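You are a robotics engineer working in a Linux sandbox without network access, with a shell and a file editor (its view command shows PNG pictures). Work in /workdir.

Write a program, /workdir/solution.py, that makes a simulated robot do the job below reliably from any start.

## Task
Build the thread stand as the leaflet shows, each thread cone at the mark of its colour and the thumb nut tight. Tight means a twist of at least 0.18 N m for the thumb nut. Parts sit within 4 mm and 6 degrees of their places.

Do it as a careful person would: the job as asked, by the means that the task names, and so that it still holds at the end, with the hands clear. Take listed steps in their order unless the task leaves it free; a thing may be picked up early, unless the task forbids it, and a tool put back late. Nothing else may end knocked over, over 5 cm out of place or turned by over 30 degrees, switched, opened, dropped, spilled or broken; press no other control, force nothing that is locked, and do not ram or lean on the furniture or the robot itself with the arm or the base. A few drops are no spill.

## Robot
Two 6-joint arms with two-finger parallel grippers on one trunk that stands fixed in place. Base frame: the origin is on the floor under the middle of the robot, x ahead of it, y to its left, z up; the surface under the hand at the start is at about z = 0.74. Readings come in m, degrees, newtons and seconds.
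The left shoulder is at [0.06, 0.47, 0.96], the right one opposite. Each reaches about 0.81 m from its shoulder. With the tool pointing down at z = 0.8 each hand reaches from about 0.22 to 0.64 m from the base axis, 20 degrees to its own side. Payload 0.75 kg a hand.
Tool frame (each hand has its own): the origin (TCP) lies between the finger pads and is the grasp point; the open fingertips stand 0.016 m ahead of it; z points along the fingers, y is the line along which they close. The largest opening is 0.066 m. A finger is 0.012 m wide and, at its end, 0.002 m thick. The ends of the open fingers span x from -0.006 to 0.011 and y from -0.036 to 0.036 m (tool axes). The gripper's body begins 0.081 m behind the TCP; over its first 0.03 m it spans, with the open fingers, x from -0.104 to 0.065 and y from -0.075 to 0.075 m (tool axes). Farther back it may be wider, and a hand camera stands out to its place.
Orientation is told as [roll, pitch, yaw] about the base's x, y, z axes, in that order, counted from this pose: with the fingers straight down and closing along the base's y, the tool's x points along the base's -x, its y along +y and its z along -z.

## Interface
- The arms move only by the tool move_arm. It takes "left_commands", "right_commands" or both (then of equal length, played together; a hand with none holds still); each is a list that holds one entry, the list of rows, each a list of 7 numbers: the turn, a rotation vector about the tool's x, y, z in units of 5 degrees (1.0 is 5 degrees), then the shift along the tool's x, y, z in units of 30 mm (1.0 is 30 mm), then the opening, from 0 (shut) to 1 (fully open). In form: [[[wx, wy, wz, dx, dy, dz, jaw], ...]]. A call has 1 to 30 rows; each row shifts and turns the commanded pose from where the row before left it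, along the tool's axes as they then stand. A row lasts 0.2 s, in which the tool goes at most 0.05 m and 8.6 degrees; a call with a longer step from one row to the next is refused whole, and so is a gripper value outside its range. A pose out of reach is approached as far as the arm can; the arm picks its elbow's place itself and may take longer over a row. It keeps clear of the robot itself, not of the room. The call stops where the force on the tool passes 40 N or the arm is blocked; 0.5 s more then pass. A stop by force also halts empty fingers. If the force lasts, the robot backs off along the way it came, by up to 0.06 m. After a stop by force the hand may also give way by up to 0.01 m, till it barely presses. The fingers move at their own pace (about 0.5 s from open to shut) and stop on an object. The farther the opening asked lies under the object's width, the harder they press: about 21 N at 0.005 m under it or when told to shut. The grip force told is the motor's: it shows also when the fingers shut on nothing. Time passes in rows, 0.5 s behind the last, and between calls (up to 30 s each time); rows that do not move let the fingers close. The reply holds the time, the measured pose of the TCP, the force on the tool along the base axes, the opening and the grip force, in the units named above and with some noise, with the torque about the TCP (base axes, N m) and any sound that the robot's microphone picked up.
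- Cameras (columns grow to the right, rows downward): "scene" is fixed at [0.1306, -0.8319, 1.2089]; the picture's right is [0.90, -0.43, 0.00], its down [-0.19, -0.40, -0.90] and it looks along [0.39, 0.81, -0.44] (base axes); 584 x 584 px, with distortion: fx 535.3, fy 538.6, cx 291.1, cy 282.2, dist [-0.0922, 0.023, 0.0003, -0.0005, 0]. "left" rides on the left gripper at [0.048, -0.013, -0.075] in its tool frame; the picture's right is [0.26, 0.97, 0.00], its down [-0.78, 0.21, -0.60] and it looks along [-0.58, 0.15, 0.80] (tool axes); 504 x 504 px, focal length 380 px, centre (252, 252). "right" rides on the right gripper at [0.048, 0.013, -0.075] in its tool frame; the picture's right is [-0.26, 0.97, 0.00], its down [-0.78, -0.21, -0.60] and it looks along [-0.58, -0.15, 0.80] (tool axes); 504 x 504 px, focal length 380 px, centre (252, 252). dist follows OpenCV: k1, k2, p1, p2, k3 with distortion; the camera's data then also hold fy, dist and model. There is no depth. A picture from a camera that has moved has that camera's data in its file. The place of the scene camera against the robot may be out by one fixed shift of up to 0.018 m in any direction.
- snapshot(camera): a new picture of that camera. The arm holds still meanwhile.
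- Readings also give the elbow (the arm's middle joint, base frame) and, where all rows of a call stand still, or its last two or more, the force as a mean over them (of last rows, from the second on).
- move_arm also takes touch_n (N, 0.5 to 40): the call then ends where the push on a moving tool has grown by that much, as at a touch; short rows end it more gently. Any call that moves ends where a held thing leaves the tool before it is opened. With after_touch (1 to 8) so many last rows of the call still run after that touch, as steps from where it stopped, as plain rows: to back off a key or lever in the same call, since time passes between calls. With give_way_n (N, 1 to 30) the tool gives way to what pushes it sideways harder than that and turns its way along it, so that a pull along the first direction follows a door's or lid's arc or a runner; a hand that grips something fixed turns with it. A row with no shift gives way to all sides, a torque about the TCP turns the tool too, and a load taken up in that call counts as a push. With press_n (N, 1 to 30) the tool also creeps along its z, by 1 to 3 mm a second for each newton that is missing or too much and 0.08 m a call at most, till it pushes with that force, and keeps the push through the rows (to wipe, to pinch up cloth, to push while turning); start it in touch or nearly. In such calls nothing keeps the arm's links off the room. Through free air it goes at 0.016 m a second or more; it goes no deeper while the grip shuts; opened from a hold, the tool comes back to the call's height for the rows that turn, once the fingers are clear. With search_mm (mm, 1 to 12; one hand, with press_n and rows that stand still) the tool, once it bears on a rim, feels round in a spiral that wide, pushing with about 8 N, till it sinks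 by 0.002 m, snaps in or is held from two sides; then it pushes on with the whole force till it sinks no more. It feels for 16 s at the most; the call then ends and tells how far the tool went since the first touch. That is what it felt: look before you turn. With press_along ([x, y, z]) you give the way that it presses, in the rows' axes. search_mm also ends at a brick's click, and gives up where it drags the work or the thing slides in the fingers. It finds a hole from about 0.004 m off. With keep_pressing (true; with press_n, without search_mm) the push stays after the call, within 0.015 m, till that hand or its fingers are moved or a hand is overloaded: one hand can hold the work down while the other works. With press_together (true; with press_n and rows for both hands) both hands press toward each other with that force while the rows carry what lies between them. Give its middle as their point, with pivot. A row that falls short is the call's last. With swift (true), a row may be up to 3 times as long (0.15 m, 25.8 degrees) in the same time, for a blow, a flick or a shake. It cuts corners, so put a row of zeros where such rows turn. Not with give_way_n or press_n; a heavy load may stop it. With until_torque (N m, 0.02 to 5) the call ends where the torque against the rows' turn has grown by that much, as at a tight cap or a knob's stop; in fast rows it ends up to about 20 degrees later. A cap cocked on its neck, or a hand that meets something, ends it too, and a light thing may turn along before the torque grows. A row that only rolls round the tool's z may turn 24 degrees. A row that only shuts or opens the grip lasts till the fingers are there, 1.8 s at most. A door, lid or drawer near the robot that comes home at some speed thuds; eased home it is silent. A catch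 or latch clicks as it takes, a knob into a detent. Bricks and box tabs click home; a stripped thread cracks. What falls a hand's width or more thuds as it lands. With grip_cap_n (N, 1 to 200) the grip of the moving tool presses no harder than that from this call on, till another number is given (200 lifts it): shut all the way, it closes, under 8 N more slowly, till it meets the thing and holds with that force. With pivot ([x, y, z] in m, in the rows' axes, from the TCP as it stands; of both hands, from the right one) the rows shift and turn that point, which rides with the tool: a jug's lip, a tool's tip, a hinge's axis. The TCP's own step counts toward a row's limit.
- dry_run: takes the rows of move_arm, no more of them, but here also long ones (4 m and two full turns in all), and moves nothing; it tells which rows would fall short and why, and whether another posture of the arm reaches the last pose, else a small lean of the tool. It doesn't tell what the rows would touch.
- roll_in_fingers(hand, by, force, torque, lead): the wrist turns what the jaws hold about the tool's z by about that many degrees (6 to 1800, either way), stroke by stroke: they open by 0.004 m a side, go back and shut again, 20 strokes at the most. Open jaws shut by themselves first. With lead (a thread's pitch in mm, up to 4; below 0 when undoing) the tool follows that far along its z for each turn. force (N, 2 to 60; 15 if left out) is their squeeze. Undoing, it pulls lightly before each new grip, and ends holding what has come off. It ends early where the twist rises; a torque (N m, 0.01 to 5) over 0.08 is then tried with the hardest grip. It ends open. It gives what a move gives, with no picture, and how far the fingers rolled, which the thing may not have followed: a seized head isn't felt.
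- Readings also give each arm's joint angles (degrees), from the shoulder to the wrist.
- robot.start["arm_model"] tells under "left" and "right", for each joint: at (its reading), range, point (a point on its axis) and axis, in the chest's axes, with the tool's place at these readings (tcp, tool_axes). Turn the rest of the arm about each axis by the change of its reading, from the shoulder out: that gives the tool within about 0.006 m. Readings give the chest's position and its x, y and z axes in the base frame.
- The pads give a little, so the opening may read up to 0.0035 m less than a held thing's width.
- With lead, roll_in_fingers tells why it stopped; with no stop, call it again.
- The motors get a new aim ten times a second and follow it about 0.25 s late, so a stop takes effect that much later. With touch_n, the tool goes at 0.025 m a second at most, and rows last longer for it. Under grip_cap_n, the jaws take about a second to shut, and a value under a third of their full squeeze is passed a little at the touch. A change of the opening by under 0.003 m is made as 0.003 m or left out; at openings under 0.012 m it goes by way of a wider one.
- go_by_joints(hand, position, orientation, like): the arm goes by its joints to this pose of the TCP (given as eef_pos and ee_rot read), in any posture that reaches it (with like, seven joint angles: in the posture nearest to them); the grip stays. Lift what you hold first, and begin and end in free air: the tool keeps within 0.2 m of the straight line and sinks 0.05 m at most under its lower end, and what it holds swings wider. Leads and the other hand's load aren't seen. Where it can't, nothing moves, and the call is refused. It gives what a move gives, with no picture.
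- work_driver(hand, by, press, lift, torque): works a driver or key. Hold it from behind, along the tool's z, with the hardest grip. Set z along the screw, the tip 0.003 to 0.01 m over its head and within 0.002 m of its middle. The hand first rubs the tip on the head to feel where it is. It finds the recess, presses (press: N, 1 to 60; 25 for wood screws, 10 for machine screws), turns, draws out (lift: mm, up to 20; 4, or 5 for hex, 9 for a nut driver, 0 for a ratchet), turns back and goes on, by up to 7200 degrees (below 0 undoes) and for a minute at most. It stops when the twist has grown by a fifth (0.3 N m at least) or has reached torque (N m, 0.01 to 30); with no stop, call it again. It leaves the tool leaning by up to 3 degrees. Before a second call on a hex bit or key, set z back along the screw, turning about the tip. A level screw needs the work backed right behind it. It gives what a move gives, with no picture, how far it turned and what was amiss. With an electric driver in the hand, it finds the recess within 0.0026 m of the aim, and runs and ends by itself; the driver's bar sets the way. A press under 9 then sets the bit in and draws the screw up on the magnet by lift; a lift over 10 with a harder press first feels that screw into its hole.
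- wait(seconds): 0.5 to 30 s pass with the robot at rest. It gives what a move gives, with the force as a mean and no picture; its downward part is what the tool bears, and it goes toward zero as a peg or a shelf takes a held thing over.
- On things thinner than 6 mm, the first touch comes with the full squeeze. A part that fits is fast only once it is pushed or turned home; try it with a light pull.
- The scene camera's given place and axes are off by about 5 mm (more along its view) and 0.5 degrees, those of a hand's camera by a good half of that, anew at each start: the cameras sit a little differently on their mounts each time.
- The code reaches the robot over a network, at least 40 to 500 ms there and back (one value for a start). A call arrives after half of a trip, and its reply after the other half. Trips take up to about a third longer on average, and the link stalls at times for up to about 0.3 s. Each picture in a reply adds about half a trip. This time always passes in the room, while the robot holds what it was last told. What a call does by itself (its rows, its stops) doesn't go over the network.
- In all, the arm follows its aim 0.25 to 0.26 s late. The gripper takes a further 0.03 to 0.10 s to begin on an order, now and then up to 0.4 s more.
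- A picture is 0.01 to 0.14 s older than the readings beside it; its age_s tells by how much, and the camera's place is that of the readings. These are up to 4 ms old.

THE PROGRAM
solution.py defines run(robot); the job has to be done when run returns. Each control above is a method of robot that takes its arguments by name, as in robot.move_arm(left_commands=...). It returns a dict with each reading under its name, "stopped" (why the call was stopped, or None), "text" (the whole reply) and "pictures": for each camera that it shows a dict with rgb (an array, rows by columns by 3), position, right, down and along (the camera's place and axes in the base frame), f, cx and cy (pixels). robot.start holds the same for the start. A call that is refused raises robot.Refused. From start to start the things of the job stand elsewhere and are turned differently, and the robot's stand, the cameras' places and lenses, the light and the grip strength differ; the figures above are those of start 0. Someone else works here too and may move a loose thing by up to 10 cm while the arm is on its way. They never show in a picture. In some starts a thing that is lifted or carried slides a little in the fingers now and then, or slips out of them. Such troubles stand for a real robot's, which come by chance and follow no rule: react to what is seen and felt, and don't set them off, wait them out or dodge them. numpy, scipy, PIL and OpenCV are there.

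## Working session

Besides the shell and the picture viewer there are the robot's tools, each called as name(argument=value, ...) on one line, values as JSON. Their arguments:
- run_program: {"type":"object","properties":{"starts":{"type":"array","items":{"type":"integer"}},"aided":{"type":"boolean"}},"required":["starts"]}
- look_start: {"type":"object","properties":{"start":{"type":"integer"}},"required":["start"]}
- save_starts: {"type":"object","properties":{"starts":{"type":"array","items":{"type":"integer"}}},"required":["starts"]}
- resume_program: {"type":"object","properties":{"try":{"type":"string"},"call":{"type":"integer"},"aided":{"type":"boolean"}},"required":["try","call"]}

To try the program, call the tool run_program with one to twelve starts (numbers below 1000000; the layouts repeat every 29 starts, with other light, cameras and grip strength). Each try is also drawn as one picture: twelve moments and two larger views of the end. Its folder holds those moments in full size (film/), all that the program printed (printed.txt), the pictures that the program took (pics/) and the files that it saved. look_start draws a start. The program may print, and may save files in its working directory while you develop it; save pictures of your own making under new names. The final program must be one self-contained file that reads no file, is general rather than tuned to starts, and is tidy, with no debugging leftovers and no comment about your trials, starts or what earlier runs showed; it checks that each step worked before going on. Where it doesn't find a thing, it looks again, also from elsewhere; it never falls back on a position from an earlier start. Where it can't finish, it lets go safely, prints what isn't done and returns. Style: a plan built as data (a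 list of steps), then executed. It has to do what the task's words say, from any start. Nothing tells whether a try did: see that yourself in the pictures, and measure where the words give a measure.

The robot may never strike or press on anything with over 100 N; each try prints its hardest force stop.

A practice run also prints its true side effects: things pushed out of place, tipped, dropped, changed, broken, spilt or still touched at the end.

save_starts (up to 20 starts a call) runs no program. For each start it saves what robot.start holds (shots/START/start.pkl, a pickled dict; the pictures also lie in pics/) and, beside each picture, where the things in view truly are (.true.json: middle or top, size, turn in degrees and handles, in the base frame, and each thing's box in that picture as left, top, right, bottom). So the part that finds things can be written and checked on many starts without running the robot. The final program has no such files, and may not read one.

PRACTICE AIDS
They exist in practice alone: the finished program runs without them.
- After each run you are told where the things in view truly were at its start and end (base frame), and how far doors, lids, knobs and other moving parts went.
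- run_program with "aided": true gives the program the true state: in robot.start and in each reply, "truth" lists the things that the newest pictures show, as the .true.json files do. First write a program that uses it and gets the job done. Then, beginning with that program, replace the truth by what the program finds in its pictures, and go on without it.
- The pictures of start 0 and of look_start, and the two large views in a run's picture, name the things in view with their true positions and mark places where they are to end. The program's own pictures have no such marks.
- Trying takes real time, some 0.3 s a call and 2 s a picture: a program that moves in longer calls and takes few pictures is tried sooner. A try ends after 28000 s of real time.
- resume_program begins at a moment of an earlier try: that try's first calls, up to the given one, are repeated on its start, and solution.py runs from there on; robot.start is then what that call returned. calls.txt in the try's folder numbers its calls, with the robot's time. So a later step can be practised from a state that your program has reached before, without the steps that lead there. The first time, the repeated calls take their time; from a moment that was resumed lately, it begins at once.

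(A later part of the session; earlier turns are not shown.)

```bash
cd /workdir; cat src/50_world.py src/60_find.py
```

```text
# ------------------------------------------------------------------ the table, and ways through it

TRUNK = Shape(100).block(oblong(700, 1600, 0, -155), oblong(700, 1600, 825, -155), 'any')


@dataclass(eq=False)
class Thing:
    kind: Kind
    pose: np.ndarray
    host: object = None      # the rack or the base, if it sits in one
    seat: object = None      # the place in the stand that it was brought to
    held: bool = False
    lost: bool = False
    fitted: bool = False     # whether it was seen to sit at its seat

    @property
    def place(self):
        return self.pose[:3, 3]

    @property
    def upright(self):
        return self.pose[2, 2] > 0.97 and self.place[2] < TABLE + 7 * MM

    @property
    def loose(self):
        return self.kind.width > 0 and not self.host and not self.held


class World:
    """What stands where, and collision-free ways for the arms."""

    def __init__(self):
        self.things, self.table, self.marks, self.known = [], None, None, False

    def all(self, name):
        return [thing for thing in self.things if thing.kind.name == name]

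    def one(self, name):
        return self.all(name)[0]

    def group(self, thing):
        """A thing and all that sits in it."""
        return [other for other in self.things if thing in (other, other.host)]

    def shape_of(self, thing):
        shape = Shape()
        for member in self.group(thing):
            shape.add(member.kind.shape, inv(thing.pose) @ member.pose)
        return shape

    def shift(self, thing, pose):
        move = pose @ inv(thing.pose)
        for member in self.group(thing):
            member.pose = move @ member.pose

    def solids_of(self, things):
        return [solid for thing in things if not thing.held for solid in thing.kind.shape.solids_at(thing.pose)]

    def solids(self, skip=()):
        """All that an arm could hit. Until the parts are known, the room that they may take counts too."""
        solids = [box((-1, -1, 0), (1.5, 1, TABLE - 5 * MM)), *TRUNK.solids]
        if not self.known:
            solids += [box((0, -1, 0), (1, 1, 0.89))]
        if not self.all('leaflet'):
            solids += [box((0.52, -0.25, 0), (1, 0.36, 1.02))]
        return solids + self.walls() + self.solids_of(thing for thing in self.things if thing not in skip)

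    def walls(self, margin=0.0):
        back = self.one('base').place[0] + 0.27 if self.all('base') else 0.67
        back, left = (back, 0.59) if self.table is None else self.table[1]
        return [box((back - margin, -1, 0), (2, 1, 2)), box((-1, left - margin, 0), (2, 2, 2))]

    def on_table(self, points, margin=0.0):
        least, most = self.table
        return ((points[..., :2] > least + margin) & (points[..., :2] < most - margin)).all(-1)

    def room(self, hand, path, balls, skip=()):
        """The least clearance of the arm at each point of a path."""
        every = np.concatenate([arm_balls(hand, q, balls) for q in path])
        return clearance(every, self.solids(skip)).reshape(len(path), -1).min(1)

    def route(self, arm, goal):
        """A path from where the arm is to the joint angles `goal`, slow where room is scarce."""
        hand, balls, start = arm.hand, arm.balls(), arm.q
        ends = [forward(hand, q)[0] for q in (start, goal)]

        def rise(T, height):
            """The way straight up from T, drawing in where the reach runs out."""
            way = []
            for dz in np.arange(height - T[2, 3], 0.004, -0.02)[::-1]:
                up = raised(T, dz)
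                w = wrist_of(hand, up)
                up[:2, 3] -= unit(w[:2]) * max(0, norm(w[:2]) - np.sqrt(REACH ** 2 - w[2] ** 2))
                way.append(joints_for(hand, up))
                way[-1][4] = min(way[-1][4], LIMITS[4, 1] - 7 * DEG)
            return way

        lowest, best = min(T[2, 3] for T in ends), (np.inf,)
        for height, via in [(h, []) for h in (0, lowest + 0.03, 0.9, 0.94, 0.98, 1.02, 1.06, 1.11, 1.16)] + \
                           [(h, [arm.home]) for h in (0.94, 1.0, 1.06, 1.14)]:
            corners = [start, *rise(ends[0], height), *via, *rise(ends[1], height)[::-1], goal]
            path = [start] + [a + (b - a) * t for a, b in zip(corners, corners[1:])
                              for t in np.linspace(0, 1, int(abs(b - a) @ JOINT_LEVERS / 0.012) + 2)[1:]]
            way = np.r_[0, np.cumsum(abs(np.diff(path, axis=0)) @ JOINT_LEVERS)]
            if way[-1] < best[0] and all(in_range(q, 4 * DEG) for q in corners[1:-1]):
                room = self.room(hand, path, balls)
                tools = np.array([forward(hand, q)[0] for q in path])
                low = ramp((tools[1:, 2, :3] @ balls[:, :3].T).min(1) + tools[1:, 2, 3], TABLE + 0.12, TABLE + 0.1)
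                cost = np.diff(way) @ (1 + 300 * np.exp(-room[1:] / (4.5 * MM)))
                cost += 3 * low @ norm(np.diff(tools[:, :2, 3], axis=0), axis=1)
                if cost < best[0] and room.min() > min(2 * MM, room[0] - 2 * MM, room[-1] - 2 * MM):
                    best = cost, room, way, path
        if best[0] == np.inf:
            raise Trouble(f'no free way for the {hand} arm')
        _, room, way, path = best
        rows = np.r_[0, np.cumsum(np.diff(way) / np.clip(room[1:], 0.012, 0.035 if arm.held else 0.05))]
        ticks = np.linspace(0, rows[-1], int(rows[-1]) + 2)[1:]
        return list(np.transpose([np.interp(ticks, rows, joint) for joint in np.transpose(path)])) + [goal]

    def go(self, arm, pose):
        arm.follow(self.route(arm, joints_for(arm.hand, pose)))

    def go_home(self, arm):
        if abs(arm.q - arm.home).max() > 5 * DEG:
            arm.follow(self.route(arm, arm.home))

    def screens(self, skip=()):
        return [(TRUNK, np.eye(4))] + [(t.kind.shape, t.pose) for t in self.things if t not in skip]

    def viewpoints(self, arm, target, distance, rng, steep=65 * DEG, skip=(), count=150):
        """Free poses of the tool from which its camera sees a point, the most fitting first."""
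        hand, mount, found = arm.hand, camera_mount(arm.hand), []
        for _ in range(count):
            swing, tilt = rng.uniform(-70, 70) * DEG, rng.uniform(-40, 45) * DEG
            far = distance * rng.uniform(0.9, 1.5)
            T = tool_pose(target, bearing(hand, target) + swing, tilt)
            sight = T[:3, :3] @ mount[:3, :3] @ unit(np.array([0, -0.27, 1]))
            T[:3, 3] -= T[:3, :3] @ mount[:3, 3] + sight * far
            q = reachable(hand, T)
            if q is not None and T[0, 3] > 0.21:
                cost = 2 * abs(np.arcsin(-sight[2]) - steep) + 2 * far / distance + 0.3 * abs(swing)
                found.append((cost + rng.uniform(0, 0.5), T, q))
        balls = arm.balls(FULL_OPENING)
        for _, T, q in sorted(found, key=first):
            eye = (T @ mount)[:3, 3]
            if self.room(hand, [q], balls)[0] > 0.015 and not any(
                    shape.hides(carry(inv(pose), eye), carry(inv(pose), target[None]))[0]
                    for shape, pose in self.screens(skip)):
                yield T


# ------------------------------------------------------------------ finding things

ON_TABLE = spread(10, 1.0, 0.3, 8)
FOUND, SURE = 0.55, 0.68     # shares of a part's edges that have to show where they are expected
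PITCH = 3 * MM


def locate(view, shape, guess, off=12 * MM, cov=ON_TABLE):
    """Fits a part that is expected within `off` of a guess."""
    reach = int(np.clip(off * view.focal / norm(view.pose[:3, 3] - guess[:3, 3]), 6, 60))
    return Fit(view, shape, guess, cov, view.sweep(shape, guess, reach)[0])


def best_views(views, shape, pose):
    """Up to three pictures that show most of a part."""
    sizes = [view.outline(shape, pose)[4].sum() for view in views]
    return [views[i] for i in np.argsort(sizes)[::-1][:3] if sizes[i] > max(14, 0.45 * max(sizes))]


def agreement(views, shape, pose):
    return float(np.mean(sorted(Fit(view, shape, pose, spread(2, 1, 0.3, 1)).support for view in views)[-2:]))


def confirm(views, shape, guess, off=12 * MM):
    """Fits a part that rests on the table; gives the support that it has in the pictures, and its pose."""
    views = best_views(views, shape, guess)
    if not views:
        return 0.0, guess
    best = max((locate(view, shape, guess, off) for view in views), key=lambda fit: fit.count * fit.support)
    return agreement(views, shape, best.pose), best.pose


def triangulate(views, shape, guess):
    """The same for a part that may lean on something: each picture narrows down what the last left open."""
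    views, slides = best_views(views, shape, guess), np.arange(-30, 31)[:, None] * MM
    if len(views) < 2:
        return 0.0, guess
    fit = locate(views[0], shape, guess, 8 * MM, spread(8, 7, 8, 8))
    for view in views[1:] + views[:1]:
        fit = Fit(view, shape, fit.pose, fit.cov + spread(0.3, 0.3, 0.3, 0.3), reaches=(8, 5, 3, 2, 1.5))
    scores = sum(view.scan(shape, fit.pose, slides * fit.pose[:3, 2]) for view in views)
    fit.pose = fit.pose @ frame(slides[scores.argmax()] * UP)
    for view in views:
        fit = Fit(view, shape, fit.pose, fit.cov + spread(0.5, 0.5, 0.5, 0.5))
    return agreement(views, shape, fit.pose), fit.pose


def unexplained(view, area):
    """A picture that is blind outside an area of the table, and along the edges of the things that are known."""
    pixels = cells(np.arange(2, SIZE, 4), np.arange(2, SIZE, 4), 0)[:, 1::-1]
    points = view.at_height(pixels, TABLE + 0.035)
    inside = view.shows(points) & ((points[:, :2] > area[0]) & (points[:, :2] < area[1])).all(1)
    blind = np.kron(~inside.reshape(SIZE // 4, -1), np.ones((4, 4), np.uint8))
    for shape, pose in view.screens:
        for uv in view.outline(shape, pose)[1]:
            cv2.circle(blind, np.int32(np.round(uv)), 3, 1, -1)
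    rest = copy(view)
    rest.blind, rest.maps = view.blind | (blind > 0), {}
    return rest


def rods(view, kind, middle, count):
    """The ends, in pixels, of the likeliest pairs of lines that a slender part's shaft may have drawn."""
    steps = np.arange(-0.22, 0.22, MM)
    spots = view.project(cells(middle[0] + steps, middle[1] + steps, TABLE + 0.02)).reshape(len(steps), -1, 2)
    slopes = np.array([sample(slope, spots) for slope in view.slopes()]) * ((spots > 0) & (spots < SIZE)).all(2)
    side, (best, angles) = abs(kind.shape.data[0, :2]).max() / MM, np.zeros((2, *spots.shape[:2]), np.float32)
    x, y = np.ogrid[-50:51, -50:51]
    for angle in np.arange(90) * 2 * DEG:
        c, s = np.cos(angle), np.sin(angle)
        drawn = (c * np.gradient(spots, axis=0) + s * np.gradient(spots, axis=1)).reshape(-1, 2)
        slope = np.take_along_axis(slopes, heading(drawn[:, ::-1] * [1, -1]).reshape(1, *best.shape), 0)[0]
        along = np.sign(47 - abs(x * c + y * s))
        lines = [np.float32(ramp(abs(y * c - x * s - offset), 1.8, 0.6) * along) for offset in (-side, side)]
        score = np.minimum(*(cv2.filter2D(slope, -1, line) for line in lines))
        angles[score > best], best = angle, np.maximum(score, best)
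    for _ in range(count):
        i, j = np.unravel_index(best.argmax(), best.shape)
        cv2.circle(best, (int(j), int(i)), 25, 0, -1)
        centre = [middle[0] + steps[i], middle[1] + steps[j], TABLE + 0.02]
        yield view.project(centre + np.outer([-0.047, 0.047], rot_z(angles[i, j])[:, 0]))


def fallen_rods(views, kind):
    """Poses at which a slender part may lie, on the table or across what stands there."""
    slides = np.arange(-24, 25, 2)[:, None] * MM
    for view, others in [(view, [other for other in views if other is not view]) for view in views[-2:]]:
        for ends in rods(view, kind, view.at_height([SIZE / 2, SIZE / 3], TABLE), 3):
            options = []
            for heights, order in product(product((5, 16, 26, 36), repeat=2), (1, -1) if kind.turns else (1,)):
                foot, head = (view.at_height(end, TABLE + h * MM) for end, h in zip(ends[::order], heights))
                pose = laid((foot + head) / 2 - 0.048 * unit(head - foot), head - foot)
                scores = sum(seer.scan(kind.shape, pose, slides * pose[:3, 2]) for seer in [view] + others[-3:])
                options.append((scores.max(), pose @ frame(slides[scores.argmax()] * UP)))
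            yield max(options, key=first)[1]


def hunches(views, kind, area, count, rest=np.eye(4), yaws=None, solids=None):
    """Poses at which a map of the table, as drawn from the pictures, shows a part's colour and cross-section.

    `rest` is the part's pose over the table, before it is turned and shifted.
    """
    level = carry(rest, UP * kind.level * MM)[2]
    span = int(norm(carry(rest, kind.shape.data[:, :3])[:, :2], axis=1).max() / PITCH) + 5
    xs, ys = (np.arange(a - 5 * PITCH, b + 5 * PITCH, PITCH) for a, b in zip(*area))
    grid = cells(xs, ys, TABLE + level)
    total, seen = np.zeros((2, len(grid)))
    for view in views:
        framed = view.frames(grid)
        sight = view.pose[:3, 3] - grid[framed]
        weight = ramp(unit(sight)[:, 2], 0.35, 0.7) / (sight ** 2).sum(1)
        total[framed] += weight * sample(view.paint(kind.paint), view.project(grid[framed]))
        seen[framed] += weight
    painted = ((total + 0.1) / (seen + 0.5)).reshape(len(xs), -1).astype(np.float32)
    if yaws is None:
        yaws = np.arange(0, 2 * np.pi / kind.turns, min(2 / span, 0.4)) if kind.turns else [0]
    offsets, scores = np.arange(-span, span + 1) * PITCH, []
    for yaw in yaws:
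        spots = carry(inv(rest), cells(offsets, offsets, level) @ rot_z(yaw))
        away = clearance(np.c_[spots, np.zeros(len(spots))], solids or kind.shape.solids).reshape(len(offsets), -1)
        inside, ring = away <= 0, (away > 4 * MM) & (away < 12 * MM)
        scores.append(cv2.filter2D(painted, -1, np.float32(inside / inside.sum() - ring / ring.sum())))
    best, score, found = np.argmax(scores, 0), np.max(scores, 0), []
    score[:5] = score[-5:] = score[:, :5] = score[:, -5:] = 0
    while len(found) < count and score.max() > 0.12:
        i, j = np.unravel_index(score.argmax(), score.shape)
        found.append(frame([xs[i], ys[j], TABLE], rot_z(yaws[best[i, j]])) @ rest)
        score[np.hypot(*np.ogrid[-i:len(xs) - i, -j:len(ys) - j]) < 7] = 0
    return found


def fit_base(view, guess, reach=40):
    """Fits the base in a picture whose camera may still be off by some degrees."""
    shape, eye, axis, best = KINDS['base'].shape, view.pose[:3, 3], view.pose[:3, 2], None
    for depth, roll in [(d, r) for d in (0, -0.012, 0.012) for r in (0, -3, 3)]:
        start = nudged(frame(eye), np.r_[axis * depth, axis * roll * DEG]) @ frame(-eye) @ guess
        start = view.sweep(shape, start, reach, 2, level=False)[0]
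        fit = Fit(view, shape, guess, spread(30, 1, 0.1, 8), start, (8, 6, 5, 4, 3, 2, 1.5, 1.2, 1.2))
        if best is None or fit.support > best.support:
            best = fit
        if best.support > 0.82:
            break
    return best


def search_base(view):
    shape = KINDS['base'].shape
    grid = cells(np.arange(0.28, 0.7, 0.06), np.arange(-0.2, 0.33, 0.06), TABLE)
    grid = grid[view.frames(grid + 12 * MM * UP)]
    found = [view.sweep(shape, frame(p, rot_z(yaw * DEG)), 40, 2.5) for p in grid for yaw in range(-15, 16, 6)]
    found = [item for item in found if view.outline(shape, item[0])[4].sum() > 120]
    fits = [fit_base(view, pose, 12) for pose, _ in sorted(found, key=lambda item: -item[1])[:4]]
    return max(fits, key=lambda fit: fit.support, default=None)


def table_outline(views):
    """The corners of the rectangle in which the pictures show wood."""
    xs, ys = np.arange(0.1, 1.0, 0.004), np.arange(-0.75, 0.85, 0.004)
    grid = cells(xs, ys, TABLE)
    votes, seen = np.zeros(len(grid)), np.zeros(len(grid))
    for view in views:
        shown = view.frames(grid) & (unit(view.pose[:3, 3] - grid)[:, 2] > 0.4)
        votes += shown * (sample(view.paint('table'), view.project(grid)) - 0.45)
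        seen += shown
    wood = (votes / np.maximum(seen, 1)).reshape(len(xs), len(ys))

    def edge(values, profile, length):
        return values[np.argmax(np.convolve(profile, np.ones(round(length / 0.004)), 'valid'))] - 0.002

    front = edge(xs, wood[:, (abs(ys) > 0.2) & (abs(ys) < 0.5)].sum(1), TABLE_SIZE[0])
    right = edge(ys, wood[(xs > front) & (xs < front + TABLE_SIZE[0])].sum(0), TABLE_SIZE[1])
    return np.array([front, right]), np.array([front, right]) + TABLE_SIZE
```

```bash
cd /workdir; cat src/65_watch.py src/70_grasp.py
```

```text
class Watch:
    """Finds the things with the hand cameras, and keeps the world up to date."""

    SURVEY = [(0.33, 0.14, 0), (0.25, 0.26, 0), (0.33, 0.42, 0), (0.52, 0.38, 0.08), (0.64, 0.46, 0.03), (0.68, 0.3, 0.03), (0.5, 0.24, 0)]

    def __init__(self, world, arms, calibration):
        self.world, self.arms, self.calibration = world, arms, calibration
        self.rng, self.views = np.random.default_rng(0), []

    def look_at(self, arm, target, distance, steep=68 * DEG, skip=()):
        """A list of one picture of a point, or an empty one if the arm has no sight of it."""
        pose = next(self.world.viewpoints(arm, target, distance, self.rng, steep, skip), None)
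        return [] if pose is None else self.look_from(arm, pose)

    def look_from(self, arm, pose):
        self.use(arm)
        self.world.go(arm, pose)
        return [arm.look()]

    def use(self, arm):
        """Makes room for an arm."""
        for other in self.arms.values():
            if other is not arm:
                self.world.go_home(other)

    def nearer(self, point):
        """The arm to look at a point with: an empty one, on that side if possible."""
        return min(self.arms.values(), key=lambda arm: (bool(arm.held), -point[1] * SIDE[arm.hand]))

    def calibrate(self, arm, pictures):
        """Pictures the base from the poses that tell most about the arm's errors."""
        calibration, world, hand, good = self.calibration, self.world, arm.hand, 0
        self.use(arm)
        for _ in range(pictures + 8):
            if calibration.sightings:
                base = world.one('base').pose
                poses = [pose for y in (-0.06, 0, 0.06) for pose in islice(world.viewpoints(
                    arm, carry(base, [-0.02, y, 0.02]), 0.26, self.rng, self.rng.uniform(35, 85) * DEG,
                    world.all('base')), 15)]
            else:
                middle = np.array([0.47, 0.07, TABLE]) + self.rng.uniform(-0.03, 0.03, 3)
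                poses = list(islice(world.viewpoints(arm, middle, 0.28, self.rng), 1))
            if not poses:
                continue
            world.go(arm, max(poses, key=lambda pose: np.linalg.slogdet(
                calibration.doubt(hand, joints_for(hand, pose)) + 4 * calibration.SCATTER)[1]))
            view = arm.look()
            calibration.add_fingers(view)
            calibration.place(view).screens = world.screens(world.all('base'))
            fit = fit_base(view, base, 55) if calibration.sightings else None
            if fit is None or fit.support < 0.75:
                fit = search_base(view)
            if fit and fit.support > 0.75 and fit.count > 150:
                calibration.add(hand, view.motors, fit)
                if not world.all('base'):
                    world.things.append(Thing(KINDS['base'], fit.pose))
                world.shift(world.one('base'), calibration.base())
                self.views.append(view)
                good += 1
            if good == pictures:
                return
        raise Trouble(f'the {hand} camera does not find the base')

    def survey(self):
        """Finds the table's edges and everything on it."""
        world, fresh = self.world, []
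        for hand, arm in self.arms.items():
            for x, y, z in self.SURVEY:
                fresh += self.look_at(arm, np.array([x, y * SIDE[hand] + 0.03, TABLE + z]), 0.33)
        views = [self.calibration.place(view) for view in self.views] + fresh
        world.table = table_outline(fresh)
        for _ in range(10):
            for kind in KINDS.values():
                while not kind.racked and len(world.all(kind.name)) < kind.count and self.enter(views, kind):
                    pass
            missing = [kind for kind in KINDS.values() if len(world.all(kind.name)) < kind.count]
            if not missing:
                world.known, world.marks, self.views = True, self.read_marks(views), []
                return
            for kind in (missing[0], missing[-1]):
                views += self.look_where_unseen(views, world.table, kind)
        raise Trouble('not found: ' + ', '.join(kind.name for kind in missing))

    def look_where_unseen(self, views, area, kind):
        """One more picture: the one that adds most to what the pictures so far show of an area."""
        world, rng, screens = self.world, self.rng, self.world.screens()
        grid = cells(*(np.arange(a + 0.008, b, 0.02) for a, b in zip(*area)), TABLE + kind.level * MM)
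        grid = grid[clearance(np.c_[grid, np.zeros(len(grid))], world.solids_of(world.things)) > 0.005]
        need = 0.1 ** sum(Camera(view.pose, view.blind, screens).covers(grid) for view in views) * np.ones(len(grid))
        options = []
        empty = [arm for arm in self.arms.values() if not arm.held]
        for target, arm in product(rng.choice(grid, 5, p=need / need.sum()), empty):
            mount = camera_mount(arm.hand)
            blind = finger_mask(mount, FULL_OPENING)
            options += [(Camera(pose @ mount, blind, screens).covers(grid) @ need, arm, pose)
                        for pose in islice(world.viewpoints(arm, target, 0.26, rng, rng.uniform(55, 90) * DEG), 3)]
        return self.look_from(*max(options, key=first)[1:]) if options else []

    def enter(self, views, kind):
        """Adds one more thing of a kind to the world, if the pictures show one."""
        world = self.world
        things = [Thing(kind, np.eye(4))]
        if kind.name == 'rack':
            things += [Thing(KINDS[name], hole, things[0]) for name, hole in rack_holes()]
        world.things += things
        if not self.spot(views, things[0], world.table):
            del world.things[-len(things):]
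        return things[0] in world.things

    def guesses(self, views, thing, area):
        """Poses at which a thing may stand as it should."""
        kind = thing.kind
        if kind.name == 'leaflet':
            return hunches(views, kind, (area[0] + [0.2, 0.3], area[1] - [0.1, 0.3]), 4,
                           yaws=np.arange(-16, 17) * DEG, solids=[box((0, -0.21, -1), (0.012, 0.21, 1))])
        if kind.name == 'base':
            return hunches(views, kind, area, 4, yaws=yaw_of(thing.pose) + np.arange(-30, 31, 2) * DEG)
        if kind.name == 'rack':
            return self.rack_guesses(views, thing, area)
        if kind.racked:
            return [self.world.one('rack').pose @ hole for name, hole in rack_holes() if name == kind.name]
        return hunches(views, kind, area, 5 + 3 * kind.count)

    def rack_guesses(self, views, rack, area):
        """The rack is found by the black top of a mast in it, and turned about that until its edges fit."""
        shape, masts = self.world.shape_of(rack), [t for t in self.world.group(rack) if t.kind.paint == 'black']
        tops = [(top, inv(mast.pose) @ rack.pose) for mast in masts[::-1]
                for top in hunches(views, mast.kind, area, 4, frame(UP * RACK_FLOOR * MM), [0])]
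        for yaws, (top, seat) in product(np.split(np.arange(-60, 300, 3) * DEG, [40]), tops):
            poses = [top @ frame(R=rot_z(yaw)) @ seat for yaw in yaws]
            for view in best_views(views, shape, poses[len(poses) // 2])[:2]:
                yield max((view.sweep(shape, pose, 24, 2) for pose in poses), key=itemgetter(1))[0]

    def mishaps(self, views, kind, area):
        """Poses at which a part may have come to rest after a fall."""
        if kind.racked:
            return fallen_rods(views, kind)
        rests = [raised(rest, height) for rest in kind.rests for height in (0, 0.016)]
        return [pose for rest in rests for pose in hunches(
            views, kind, area, 3, rest, np.arange(24) * 15 * DEG if rest[2, 2] < 0.5 else None)]

    def likeliest(self, views, thing, area):
        """The pose, apart from all other things, at which the pictures best show one like this; and how well."""
        world, group = self.world, self.world.group(thing)
        shape, best = world.shape_of(thing), (0.0, None)
        others = world.solids_of(other for other in world.things if other not in group
                                 and not (thing.kind.racked and other.kind.name == 'rack'))
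        for view in views:
            view.screens = world.screens(group)
        core = np.array([[*solid.pose[:3, 3], solid.half.min() / 2] for solid in shape.solids])

        def free(pose):
            balls = carry_balls(pose, core)
            return clearance(balls, others).min() > 0 and balls[:, 2].min() > TABLE and world.on_table(balls).any()

        for guess in filter(free, self.guesses(views, thing, area)):
            support, pose = confirm(views, shape, guess)
            if 0.35 < support < 0.8:
                support, pose = max((support, pose), confirm(views, shape, pose, 20 * MM), key=first)
            best = max(best, (support * free(pose), pose), key=first)
            if best[0] > 0.76:
                break
        if best[0] < SURE and thing.lost and thing.kind.width:
            views = [unexplained(view, area) for view in views[-5:]]
            for guess in self.mishaps(views, thing.kind, area):
                support, pose = triangulate(views, shape, guess)
                pose = pose if thing.kind.turns else laid(pose[:3, 3], pose[:3, 2])
                best = max(best, ((support - 0.05) * free(pose), pose), key=first)
        return best

    def spot(self, views, thing, area):
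        """Moves a thing to where the pictures show it. A doubtful sighting gets a closer look."""
        support, pose = self.likeliest(views, thing, area)
        if FOUND - 0.07 < support < SURE:
            middle = carry(pose, thing.kind.shape.data[:, :3].mean(0))
            views += self.look_at(self.nearer(middle), middle, 0.24, skip=self.world.group(thing))
            support, pose = self.likeliest(views, thing, area)
        if support > FOUND:
            self.world.shift(thing, pose)
            thing.host = self.world.one('rack') if thing.upright and thing.kind.racked else None
        return support > FOUND

    def read_marks(self, views):
        """The colour of the mark at each boss."""
        base, votes = self.world.one('base').pose, np.zeros((4, 4))
        for view, (i, (_, y)) in product(views, enumerate(BOSSES)):
            view.screens = self.world.screens(self.world.all('base'))
            patch = carry(base, cells(np.array([-58, -55, -52]), y + np.array([-22, -15, 15, 22]), 12) * MM)
            uv = view.project(patch[view.shows(patch)])
            votes[i] += [sample(view.paint(colour), uv).sum() for colour in COLOURS]
        order = max(permutations(range(4)), key=lambda order: votes[range(4), order].sum())
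        return [COLOURS[i] for i in order]

    def fit(self, view, thing, off=8 * MM):
        """Fits a thing on the table, with all that sits in it, near its last place. None if it is out of sight."""
        world = self.world
        view.screens, view.lenience = world.screens(world.group(thing)), 0.45
        shape, guess = world.shape_of(thing), levelled(thing.pose) if thing.upright else thing.pose
        fit = locate(view, shape, guess, off)
        if fit.support > FOUND and fit.count > 14:
            world.shift(thing, fit.pose)
            return True
        return False if view.outline(shape, guess)[4].sum() > 26 else None

    def fit_loose(self, view, shape, guess, cov, poses, shifts):
        """Fits a part near a guess, or else near that one of many poses and shifts which suits much better."""
        fit = Fit(view, shape, guess, cov, reaches=(7, 5, 3, 2, 1.5))
        scores = [view.scan(shape, pose, shifts) * (1 - 0.15 * norm(gap(guess, pose)[3:]) ** 0.5 - 3 * norm(shifts, axis=1))
                  for pose in poses]
        i, j = np.unravel_index(np.argmax(scores), np.shape(scores))
        other = Fit(view, shape, nudged(poses[i], np.r_[shifts[j], 0, 0, 0]), cov, reaches=(4, 3, 2, 1.5))
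        return other if other.support > fit.support + 0.07 else fit

    def fit_alone(self, view, thing, cov, rise=0.0):
        """Fits a part that sits on its mate, up to `rise` higher than thought."""
        view.screens, view.lenience = self.world.screens([thing]), 0.6
        shifts = np.arange(0, rise + MM, MM)[:, None] * UP
        fit = self.fit_loose(view, thing.kind.shape, thing.pose, cov, [thing.pose], shifts)
        if fit.support > FOUND and fit.count > 8:
            thing.pose = fit.pose
        return thing.pose is fit.pose

    def fit_held(self, view, arm):
        """Measures how a part sits between the fingers, where it may have slid or swung."""
        def swung(most, step):
            return [frame(PAD, rot_y(a * DEG)) @ frame(-PAD) @ arm.in_hand for a in range(-most, most + 1, step)]

        own = copy(view)
        own.pose, own.doubt = self.calibration.mount(arm.hand), self.calibration.SCATTER
        own.screens, own.lenience = [], 0.7
        shift = lever(arm.in_hand[:3, 3] - PAD)
        cov = shift @ np.diag(np.r_[np.array([1.5, 0.3, 2]) * MM, np.array([0.7, 3, 1]) * DEG] ** 2) @ shift.T
        kind, axis = arm.held.kind, arm.in_hand[:3, 2]
        shifts = np.array(list(product(range(-26, 27), range(-6, 7)))) @ [axis, np.cross(axis, [0, 1, 0])] * MM
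        fit = self.fit_loose(own, kind.shape, arm.in_hand, cov, swung(26, 2), shifts)
        if fit.support < FOUND + 0.05:
            spins = [frame(R=rot_z(spin)) for spin in np.arange(-44, 45, 4) * DEG] if kind.turns == 4 else []
            poses = swung(90, 3) + [pose @ spin for pose in swung(4, 4) for spin in spins]
            wide = self.fit_loose(own, kind.shape, arm.in_hand, cov, poses, shifts)
            fit = wide if wide.support > fit.support + 0.1 else fit
        if fit.support > FOUND:
            arm.in_hand = fit.pose
        arm.held.pose = arm.part
        return fit.support > FOUND

    def search(self, thing):
        """Looks for a thing that is not at its last place: first around it, then farther off."""
        world, last = self.world, np.r_[thing.place[:2], TABLE]
        world.shift(thing, levelled(thing.pose))
        skip, world.known = world.group(thing), False
        try:
            for span, pictures in ((0.13, 4), (0.3, 6), (1.0, 12)):
                area = np.maximum(last[:2] - span, world.table[0]), np.minimum(last[:2] + span, world.table[1])
                views = self.look_at(self.nearer(last), last, 0.28, skip=skip)
                for _ in range(pictures):
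                    if self.spot(views, thing, area):
                        thing.lost = False
                        return
                    views += self.look_where_unseen(views, area, thing.kind)
        finally:
            world.known = True
        raise Trouble(f'the {thing.kind.name} is not to be found')


# ------------------------------------------------------------------ choosing grips

TILTS = np.array([0, 10, 20, 28, 35, 42, 50, 60, 70, 90, 115]) * DEG
HOVER = 0.05
END_OVER_END = frame(UP * KINDS['pin'].top, rot_y(np.pi))
Grip = namedtuple('Grip', 'cost tool')


def alike(kind, pose):
    """All poses in which a part looks as it does in this one."""
    turns = kind.turns or 24
    poses = [pose @ frame(R=rot_z(2 * np.pi * k / turns)) for k in range(turns)]
    if kind.name == 'pin' and pose[2, 2] < 0.7:
        poses += [turned @ END_OVER_END for turned in poses]
    return poses


def least_cost(grips):
    return min((grip.cost for grip in grips.values()), default=np.inf)


def opening_for(kind):
    return min(kind.width * MM + 0.014, FULL_OPENING)


def hover_for(kind):
    """How far over its grip the tool stands well clear of a part."""
    return max(HOVER, kind.top - kind.grip * MM + 0.035)


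def tools_on(kind, pose, tilt, side=0.0):
    """The poses in which the tool grips a part, with its fingertips just clear of what that rests on.

    Only the guide arm is gripped from several sides; from two of them a finger stands over its stem.
    """
    grip = tool_pose(UP * kind.grip * MM, side, tilt) @ frame(-PAD * [kind.name != 'thumb nut', 1, 1])
    floor = max(carry(pose, kind.shape.data[:, :3])[:, 2].min(), TABLE) + min(1.5, kind.width / 16) * MM
    floor += GUIDE_BAR * MM * abs(np.sin(side))
    fingers, tools = np.concatenate(finger_hulls(kind.width * MM)), []
    slides = (0, 0.026) if kind.name == 'pin' and pose[2, 2] < 0.7 else (0,)
    for tool in (turned @ raised(grip, slide) for turned in alike(kind, pose) for slide in slides):
        rise = max(0, floor - carry(tool, fingers)[:, 2].min())
        if rise < 10 * MM and (pose[2, 2] > 0.7 or abs(tool[2, 1]) < 0.13):
            tools.append(raised(tool, rise))
    return tools


class Planner:
    """Chooses arms, grips and places to put things down."""

    def __init__(self, world):
        self.world, self.failed = world, []       # tool poses at which the last tries went wrong

    def easiest(self, hand, tools, lift, balls, skip, slack=0):
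        """Of some tool poses, the one that the arm works at best, from there up to `lift` above it."""
        options, best = [], Grip(np.inf, None)
        for tool in tools:
            path = [reachable(hand, tool, slack)]
            path += [reachable(hand, raised(tool, lift), 2 * slack)] if path[0] is not None else []
            if path[-1] is not None:
                stretch = max(norm(wrist_of(hand, raised(tool, h))) for h in (0, lift))
                cost = (np.arccos(np.clip(-tool[2, 2], -1, 1)) / (30 * DEG) + abs(path[0][3]) / (50 * DEG)
                        + abs(path[0][5]) / (150 * DEG) + ramp(stretch, 0.56, REACH) + ramp(stretch, 0.3, 0.2))
                cost += 3 * sum(apart(tool, other) < 0.04 for other in self.failed)
                options.append((cost, tool, path))
        for cost, tool, path in sorted(options, key=first):
            if cost >= best.cost:
                break
            room = self.world.room(hand, path, balls, skip).min()
            cost += 3 * ramp(room, 9 * MM, 2 * MM) * (tool[2, 3] > TABLE + 0.03 or room < 4 * MM)
            cost += 4 * ramp(clearance(arm_balls(hand, path[0], balls), TRUNK.solids).min(), 0.03, 0.012)
            if room > (2 - 4 * slack) * MM and cost < best.cost:
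                best = Grip(cost, tool)
        return best

    def grips(self, thing, pose, lift=None, only=None, skip=()):
        """The best tool pose for each way (hand, tilt, side) to hold a part that has this pose."""
        kind, grips = thing.kind, {}
        balls = body_balls(opening_for(kind))
        sides = np.arange(4 if kind.turns == 1 else 1) * np.pi / 2
        for way in only or product(SIDE, TILTS, sides):
            hand, tilt, side = way
            if norm(pose[:3, 3] - shoulder(hand)) < 0.9 and (tilt < 80 * DEG or pose[2, 2] < 0.7):
                tools = tools_on(kind, pose, tilt, side)
                grip = self.easiest(hand, tools, lift or hover_for(kind), balls, [thing, *skip])
                if grip.tool is not None:
                    grips[way] = Grip(grip.cost + 0.4 * max(0, tilt / DEG - 28) + 4 * abs(np.sin(side)), grip.tool)
        return grips

    def hindrances(self, things):
        """The cost of the best grip on one of some parts if its neighbours go, those, and the room to keep."""
        loose, options = [other for other in self.world.things if other.loose], []
        for thing in things:
            for (hand, _, _), grip in self.grips(thing, thing.pose, skip=loose).items():
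                balls = arm_balls(hand, joints_for(hand, grip.tool), body_balls(opening_for(thing.kind)))
                near = [other for other in loose if other is not thing
                        and clearance(balls, self.world.solids_of([other])).min() < 6 * MM]
                if near:
                    options.append((grip.cost + 3 * len(near), near, Solid(thing.pose, np.full(3, 0.13), True)))
        return min(options, key=first, default=(np.inf, [], None))

    @staticmethod
    def match(here, there):
        """The way to hold a part that suits two places best, and its cost."""
        return min(((here[way].cost + there[way].cost, way) for way in here if way in there),
                   default=(np.inf, None))

    def spots(self, thing, rest, keep_out=()):
        """Free places for a part that rests on the table in some way, each with the room around it."""
        world, kind, upright = self.world, thing.kind, rest[2, 2] > 0.7
        others = world.solids_of(other for other in world.things if other is not thing) + list(keep_out)
        others += world.walls(0.03)
        balls, spots = carry_balls(rest, kind.shape.balls(0)), []
        for p in cells(*(np.arange(a + 0.04, b - 0.03, 0.03) for a, b in zip(*world.table)), TABLE):
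            for yaw in np.arange(0, 2 * np.pi / ((kind.turns or 8) if upright else 1), np.pi / 4):
                placed = carry_balls(frame(p, rot_z(yaw)), balls)
                if norm(p - thing.place) > 0.05 and world.on_table(placed, 0.02 if upright else 0.06).all():
                    room = clearance(placed, others).min()
                    if room > (0.012 if kind.turns == 1 else 0.02):
                        spots.append((frame(p, rot_z(yaw)) @ rest, min(room, *(p[:2] - world.table[0] - 0.03))))
        return spots

    def best_spot(self, thing, spots, here, there, giver, taker):
        """The cost of passing a part on by way of the best of some spots, that spot, and the first way to hold it."""
        kind, best = thing.kind, (np.inf, None, None)
        ample = max(0.05, min(kind.top, 0.09))
        ways = {way for way in here if way[0] == giver} | {way for way in there if way[0] == taker}

        def bother(spot):
            far = max(norm((spot[0][:3, 3] - shoulder(hand))[:2]) for hand in (giver, taker))
            move = gap(thing.pose, spot[0])
            return (max(far, 0.45) - 2 * min(spot[1], ample) + 0.2 * norm(move[:3])
                    + 0.02 * norm(move[3:]) * (kind.turns == 1))

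        ranked, enough = sorted(spots, key=bother), 10 if thing.upright and not kind.turns else 40
        for tried, (pose, room) in enumerate(ranked[:enough] + ranked[enough:13 * enough:5]):
            if tried >= 2 * enough and best[0] < 12:
                break
            between = self.grips(thing, pose, only=ways if pose[2, 2] > 0.7 else None)
            far, before = (norm(place - shoulder(taker)) for place in (pose[:3, 3], thing.place))
            onward = 40 + 60 * far if pose[2, 2] > 0.7 else 80 + least_cost(between)
            if kind.turns == 1 and far > max(before - 0.02, 0.68):
                onward = np.inf
            cost, way = self.match(here, between)
            cost += min(self.match(between, there)[0], onward) + 2 * ramp(room, ample, 0.02)
            best = min(best, (cost, pose, way), key=first)
        return best

    def stopover(self, thing, here, there, keep_out=()):
        """The same over the whole table and both hands. A part is only laid down if it cannot be stood up."""
        for rest in thing.kind.rests:
            spots = self.spots(thing, rest, keep_out)
            hands = product({way[0] for way in here}, {way[0] for way in there} or SIDE)
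            best = min((self.best_spot(thing, spots, here, there, *pair) for pair in sorted(hands)), key=first)
            if best[0] < np.inf:
                return best
        raise Trouble(f'no place to put the {thing.kind.name} down')

    def release_pose(self, arm, pose, lift, slack=1):
        """The tool pose at which the held part has this pose, or one like it."""
        kind = arm.held.kind
        tools = [turned @ inv(arm.in_hand) for turned in alike(kind, pose)]
        tools = [tool for tool in tools if pose[2, 2] > 0.7 or abs(tool[2, 1]) < 0.13]
        tool = self.easiest(arm.hand, tools, lift, body_balls(opening_for(kind)), [arm.held], slack).tool
        if tool is None:
            raise Trouble(f'the {kind.name} cannot be brought to its place as it is held')
        return tool
```

```bash
cd /workdir; cat src/80_work.py src/85_drag.py
```

```text
# ------------------------------------------------------------------ handling parts

class Seat(namedtuple('Seat', 'x y z entry mate')):
    """A part's place in the base's frame (mm), the height at which its foot meets its mate, and that mate."""

    @property
    def pose(self):
        return frame(np.array(self[:3]) * MM)

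    @property
    def depth(self):
        return (self.entry - self.z) * MM


def seat_for(name, boss=0):
    mast = {'lower mast': (12, SOCKET_TOP, None), 'upper mast': (107, 147, 'lower mast'),
            'guide arm': (204, 240, 'upper mast'), 'thumb nut': (226, 240, 'guide arm')}
    spool = {'pin': (12, BOSS_TOP), 'plate': (BOSS_TOP, 112)}
    return Seat(*SOCKET, *mast[name]) if name in mast else Seat(*BOSSES[boss], *spool.get(name, (40.8, 112)), None)


def lift_at(kind, seat):
    """How far the hand rises to be clear of a seat, with the part or without it."""
    return max(seat.depth, kind.top - kind.grip * MM) + 0.018


class Handler:
    """Picks parts up and puts them down."""

    def __init__(self, robot):
        self.robot, self.calibration, self.world = robot, Calibration(), World()
        self.arms = {hand: Arm(robot, hand, self.calibration) for hand in SIDE}
        self.watch, self.planner = Watch(self.world, self.arms, self.calibration), Planner(self.world)

    @property
    def base(self):
        return self.world.one('base')

    @property
    def goal(self):
        """The place of the base at which the right hand stands upright over the socket."""
        x = max(self.world.table[0][0] + 0.076, 0.29)
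        ahead = x + SOCKET[0] * MM - shoulder('right')[0]
        return frame([x, min(shoulder('right')[1] + np.sqrt(0.53 ** 2 - ahead ** 2), 0.0), TABLE])

    def ready(self, arm):
        """Prepares an empty hand for fine work."""
        self.watch.use(arm)
        arm.renew()
        arm.jaw = 1.0

    def pick(self, thing, way, tool):
        """Grips a part in the given way and lifts it."""
        world, watch, kind, arm = self.world, self.watch, thing.kind, self.arms[way[0]]
        hover, seated = hover_for(kind), thing.host is self.base
        self.ready(arm)
        self.planner.failed.append(tool)
        world.go(arm, raised(tool, hover))
        if not watch.fit(arm.look(), thing.host or thing, 10 * MM):
            (thing.host or thing).lost = True
            raise Trouble(f'the {kind.name} is not at its place')
        tool = min(tools_on(kind, thing.pose, *way[1:]), key=lambda option: apart(option, tool), default=tool)
        arm.jaw = opening_for(kind) / FULL_OPENING
        arm.settle(raised(tool, hover - 0.02), PAD, 2 * MM, 5 * MM, 2 * DEG)
        arm.line(raised(tool, 3 * MM))
        arm.settle(tool, PAD, 1.2 * MM, 1.0 * MM, 1.2 * DEG, 5)
        arm.in_hand = inv(arm.pose) @ thing.pose
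        if kind.name == 'pin' and arm.in_hand[2, 2] > 0:
            arm.in_hand = arm.in_hand @ END_OVER_END
        arm.in_hand[1, 3] -= carry(arm.in_hand, UP * kind.grip * MM)[1]
        arm.grip(0)
        if not arm.grips(kind):
            arm.grip(opening_for(kind))
            arm.line(raised(tool, hover))
            (thing.host or thing).lost = True
            raise Trouble(f'the fingers missed the {kind.name}')
        arm.held, thing.held, thing.host, self.planner.failed = thing, True, None, []
        arm.line(raised(arm.pose, thing.seat.depth + 0.015 if seated else HOVER), 6 * MM, free=False)
        return arm

    def let_go(self, arm, lift):
        thing = arm.held
        thing.pose, thing.held, thing.lost, arm.held = arm.part, False, True, None
        arm.grip(opening_for(thing.kind))
        arm.line(raised(arm.pose, lift), 8 * MM)
        arm.grip(FULL_OPENING)

    def put_down(self, arm, pose):
        thing = arm.held
        self.world.go(arm, raised(self.planner.release_pose(arm, pose, HOVER), 0.6 * HOVER))
        self.watch.fit_held(arm.look(), arm)
        tool = self.planner.release_pose(arm, pose, HOVER)
        arm.settle(raised(tool, 6 * MM), arm.in_hand[:3, 3], 3 * MM, 2 * MM, 1.2 * DEG)
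        arm.line(raised(tool, -1.5 * MM), 2 * MM, free=False)
        self.let_go(arm, HOVER)
        thing.lost = not self.watch.fit(arm.look(), thing)
        if thing.lost:
            raise Trouble(f'the {thing.kind.name} is not where it was put')

    def set_down(self, arm):
        """Gets the held part out of the hand, at the nearest place that suits."""
        thing, rack = arm.held, self.world.one('rack')
        spots = [sorted(map(first, self.planner.spots(thing, rest)), key=lambda T: norm(gap(T, arm.part)[:3]))[:90:3]
                 for rest in thing.kind.rests]
        holes = [rack.pose @ hole for name, hole in rack_holes() if name == thing.kind.name]
        holes = [hole for hole in holes if all(norm(hole[:3, 3] - other.place) > 0.01 for other in self.world.things)]
        for pose in sum(spots, holes):
            with suppress(Trouble):
                self.planner.release_pose(arm, pose, HOVER, slack=0)
                return self.put_down(arm, pose)
            if not arm.held:
                return
        raise Trouble(f'no place to put the {thing.kind.name} down')

    def empty_hands(self):
        for arm in self.arms.values():
            if arm.held:
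                self.set_down(arm)

    def grips_at_seat(self, thing, seat, base):
        """The ways to hold a part at its seat; there a steep one costs more than a stopover does."""
        grips = self.planner.grips(thing, base @ seat.pose, lift_at(thing.kind, seat))
        return {way: Grip(cost + 0.7 * max(0, way[1] / DEG - thing.kind.tilt), tool)
                for way, (cost, tool) in grips.items()}

    def make_room(self, things, here, keep_out=(), depth=0):
        """If neighbours leave only awkward grips on some parts, moves one of them. Tells whether it did."""
        if least_cost(here) > 4 and depth < 3:
            cost, near, room = self.planner.hindrances(things)
            if cost < least_cost(here) - 1:
                self.set_aside(near, [*keep_out, room], depth + 1)
                return True
        if not here:
            raise Trouble(f'the {things[0].kind.name} cannot be reached')
        return False

    def set_aside(self, things, keep_out=(), depth=0):
        """Moves the handiest of some parts to where it will be easy to take later, or makes room for that."""
        options = [(thing, self.planner.grips(thing, thing.pose)) for thing in things]
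        thing, here = min(options, key=lambda option: least_cost(option[1]))
        if not self.make_room(things, here, keep_out, depth):
            name, boss = thing.kind.name, 1 if thing.place[1] > 0 else 2
            boss = self.world.marks.index(name.split()[0]) if 'cone' in name else boss
            there = self.grips_at_seat(thing, seat_for(name, boss), self.goal)
            _, spot, way = self.planner.stopover(thing, here, there, keep_out)
            self.put_down(self.pick(thing, way, here[way].tool), spot)

    def fetch(self, things, seat):
        """Picks up one of some like parts such that it can be brought to a seat, if need be by way of stopovers."""
        planner, kind = self.planner, things[0].kind
        for arm in self.arms.values():
            if arm.held in things:
                with suppress(Trouble):
                    planner.release_pose(arm, self.base.pose @ seat.pose, seat.depth + 0.01)
                    return arm
        self.empty_hands()
        for _ in range(7):
            there = self.grips_at_seat(things[0], seat, self.base.pose)
            if not there:
                break
            options = [(thing, planner.grips(thing, thing.pose)) for thing in things]
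            thing, here = min(options, key=lambda option: (planner.match(option[1], there)[0], least_cost(option[1])))
            cost, way = planner.match(here, there)
            if way and (way[1] <= kind.tilt * DEG or kind.racked and way[1] < 55 * DEG):
                return self.pick(thing, way, here[way].tool)
            if not self.make_room(things, here):
                detour, spot, first_way = planner.stopover(thing, here, there)
                if way and cost < detour + 2:
                    return self.pick(thing, way, here[way].tool)
                self.put_down(self.pick(thing, first_way, here[first_way].tool), spot)
        raise Trouble(f'the {kind.name} cannot be brought to its place')

    def check_seat(self, thing, views=()):
        """Looks whether a part is on its mate, and whether it sits at its place there."""
        watch, seat, last, views = self.watch, thing.seat, thing.pose, list(views)
        stack = [other for other in self.world.things if other.seat and other.seat[:2] == seat[:2]]
        for steep in (None, 50 * DEG, 30 * DEG, 60 * DEG):
            if steep:
                top = carry(self.base.pose @ seat.pose, UP * thing.kind.top * 0.7)
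                views = watch.look_at(watch.nearer(top), top, 0.17, steep, stack)
            for view in views:
                thing.host = None
                if watch.fit(view, self.base, 4 * MM) is False:
                    continue
                thing.pose = self.base.pose @ seat.pose
                if watch.fit_alone(view, thing, spread(0.4, 2, 0.8, 1.5), seat.depth - 3 * MM):
                    last, thing.lost = thing.pose, False
                    off = gap(self.base.pose @ seat.pose, thing.pose)
                    thing.fitted = bool(norm(off[:2]) < 4 * MM and abs(off[2]) < 3.2 * MM)
                thing.pose, thing.host = last, None if thing.lost else self.base
                if thing.fitted:
                    return

    def recover(self):
        """After trouble: finds out what the hands still hold, and looks for what has gone astray."""
        for arm in self.arms.values():
            if arm.held:
                arm.grip(0)
                if arm.empty:
                    self.let_go(arm, 0.02)
        for thing in self.world.things:
            if thing.lost and thing.seat and norm((thing.pose - self.base.pose @ thing.seat.pose)[:2, 3]) < 0.015:
                self.check_seat(thing)
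            if thing.lost:
                self.watch.search(thing)


class Hauler(Handler):
    """Slides the base, with both hands, to within the reach of both arms."""

    FRICTION = 16.5

    def legs(self):
        """The ways that are left to go: toward the robot, and then sideways."""
        start, x = levelled(self.base.pose), self.goal[0, 3]
        corners = [start, frame([x, start[1, 3], TABLE]), self.goal]
        if abs(start[0, 3] - x) < 0.012 and abs(yaw_of(start)) < 8 * DEG:
            corners = corners[::2]
        return [[nudged(a, gap(a, b) * t) for t in np.linspace(0, 1, int(norm(gap(a, b)[:3]) / 0.008) + 2)]
                for a, b in zip(corners, corners[1:]) if norm(gap(a, b)[:3]) > 0.012]

    def grips_on_base(self, way):
        """For each hand, its pose on an outer boss in the base's frame, closing along the way if it can."""
        world, grips = self.world, {}
        skip = [thing for thing in world.things if thing.loose] + [self.base]
        heading, balls = unit(gap(way[0], way[-1])[:3]), body_balls(0.04)
        for hand, boss in zip(SIDE, BOSSES[::3]):
            options = []
            for tilt, side in product(TILTS[:-2], np.arange(-90, 91, 15) * DEG):
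                tool = tool_pose(np.array([*boss, 24]) * MM, side, tilt) @ frame(-PAD)
                placed = carry_balls(tool, balls)
                own_side = (placed[:, 1] * SIDE[hand] - placed[:, 3]).min() > 0.02
                if own_side and clearance(placed, self.base.kind.shape.solids).min() > -1.5 * MM:
                    cost = max(self.planner.easiest(hand, [pose @ tool], HOVER, balls, skip).cost
                               for pose in way[::8] + way[-1:])
                    options.append((cost + 12 * (tool[:3, 0] @ heading / np.cos(tilt)) ** 2, tilt, side, tool))
            cost, _, _, grips[hand] = min(options)
            if cost == np.inf:
                raise Trouble(f'the {hand} hand cannot reach the base')
        return grips

    def in_the_way(self, legs, grips):
        """The loose parts that the base or the hands would meet."""
        swept = [self.base.kind.shape.solids_at(pose)[0] for way in legs for pose in way[1:]]
        hands = np.concatenate([arm_balls(hand, joints_for(hand, pose @ tool), body_balls(0.045))
                                for way, tools in zip(legs, grips) for hand, tool in tools.items()
                                for pose in way[::2] + way[-1:]])
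        return [thing for thing in self.world.things if thing.loose and (
            clearance(carry_balls(thing.pose, thing.kind.shape.balls(0)), swept).min() < 0.015
            or clearance(hands, self.world.solids_of([thing])).min() < 0.012)]

    def clear_way(self, legs, grips):
        keep_out = [Solid(pose, np.array([0.075, 0.175, 0.1]), False)
                    for way in legs for pose in way[::2] + way[-1:]]
        for _ in range(14):
            things = self.in_the_way(legs, grips)
            if not things:
                return
            self.set_aside(things, keep_out)
        raise Trouble('the way of the base is not clear')

    def take_boss(self, arm, grip):
        arm.jaw = 1.0
        self.world.go(arm, raised(self.base.pose @ grip, HOVER))
        if not self.watch.fit(arm.look(), self.base):
            self.base.lost = True
            raise Trouble('the base is not at its place')
        tool = self.base.pose @ grip
        arm.jaw = 0.04 / FULL_OPENING
        arm.settle(raised(tool, 0.6 * HOVER), PAD, 2 * MM, 5 * MM, 2 * DEG)
        arm.line(raised(tool, 3 * MM))
        arm.settle(tool, PAD, 1.5 * MM, 1.5 * MM, 1.5 * DEG, 4)
        arm.grip(0)
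        if abs(arm.width - 0.0225) > 4 * MM:
            raise Trouble('the fingers missed the base')

    def move_both(self, aims):
        rows = {hand + '_commands': [arm.rows(aims[hand], 2)[0]] for hand, arm in self.arms.items()}
        reply = self.robot.move_arm(**rows)
        for hand, arm in self.arms.items():
            arm.note(reply, aims[hand][-1])
        if reply['stopped']:
            raise Trouble(f"the arms were stopped: {reply['stopped']}")

    def drag(self, way):
        """Slides the base with both hands. The soft arms pull ahead by what friction holds back."""
        holds = {hand: inv(way[0]) @ arm.pose for hand, arm in self.arms.items()}
        widths = np.array([arm.width for arm in self.arms.values()])
        pulls, extras = ({hand: np.zeros(6) for hand in SIDE} for _ in range(2))
        for k in list(range(1, len(way), 3)) + [len(way) - 1] * 2:
            poses, aims = (way[k:k + 3] + way[-1:] * 3)[:3], {}
            for hand, arm in self.arms.items():
                heading = unit((poses[-1] @ holds[hand] - way[k - 1] @ holds[hand])[:3, 3])
                pull = np.r_[self.FRICTION / 2 * heading, 0, 0, 0] + extras[hand]
                aims[hand] = arm.aims([joints_for(hand, pose @ holds[hand]) for pose in poses],
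                                      np.linspace(pulls[hand], pull, 4)[1:])
                pulls[hand] = pull
            self.move_both(aims)
            for hand, arm in self.arms.items():
                J = jacobian(hand, arm.q)[:2]
                lag = (poses[-1] @ holds[hand] - arm.pose)[:2, 3]
                extras[hand][:2] = np.clip(extras[hand][:2] + 0.4 * np.linalg.solve(J / STIFFNESS @ J.T, lag), -10, 10)
            left, right = (carry(arm.pose, PAD) for arm in self.arms.values())
            row = frame([*(left + right)[:2] / 2, TABLE], rot_z(np.arctan2(*(left - right)[:2] * [-1, 1])))
            self.world.shift(self.base, row @ frame([-BOSSES[0][0] * MM, 0, 0]))
            if abs(widths - [arm.width for arm in self.arms.values()]).max() > 1.2 * MM:
                break
        self.move_both({hand: arm.aims([arm.q] * 4, np.linspace(pulls[hand], 0, 5)[1:])
                        for hand, arm in self.arms.items()})

    def release(self):
        low = [arm for arm in self.arms.values() if arm.pose[2, 3] < TABLE + 0.07]
        for arm in low:
            arm.grip(0.04)
        for arm in low:
            arm.line(raised(arm.pose, HOVER))
            arm.grip(FULL_OPENING)

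    def bring_base(self):
        for _ in range(8):
            legs = self.legs()
            if not legs:
                break
            grips = [self.grips_on_base(way) for way in legs]
            self.clear_way(legs, grips)
            for arm in self.arms.values():
                self.world.go_home(arm)
            try:
                for hand, arm in self.arms.items():
                    self.take_boss(arm, grips[0][hand])
                self.drag((self.legs() or legs)[0])
            finally:
                self.release()
            if not self.watch.fit(self.arms['right'].look(), self.base, 15 * MM):
                self.watch.search(self.base)
        for arm in self.arms.values():
            self.watch.calibrate(arm, 3)
```

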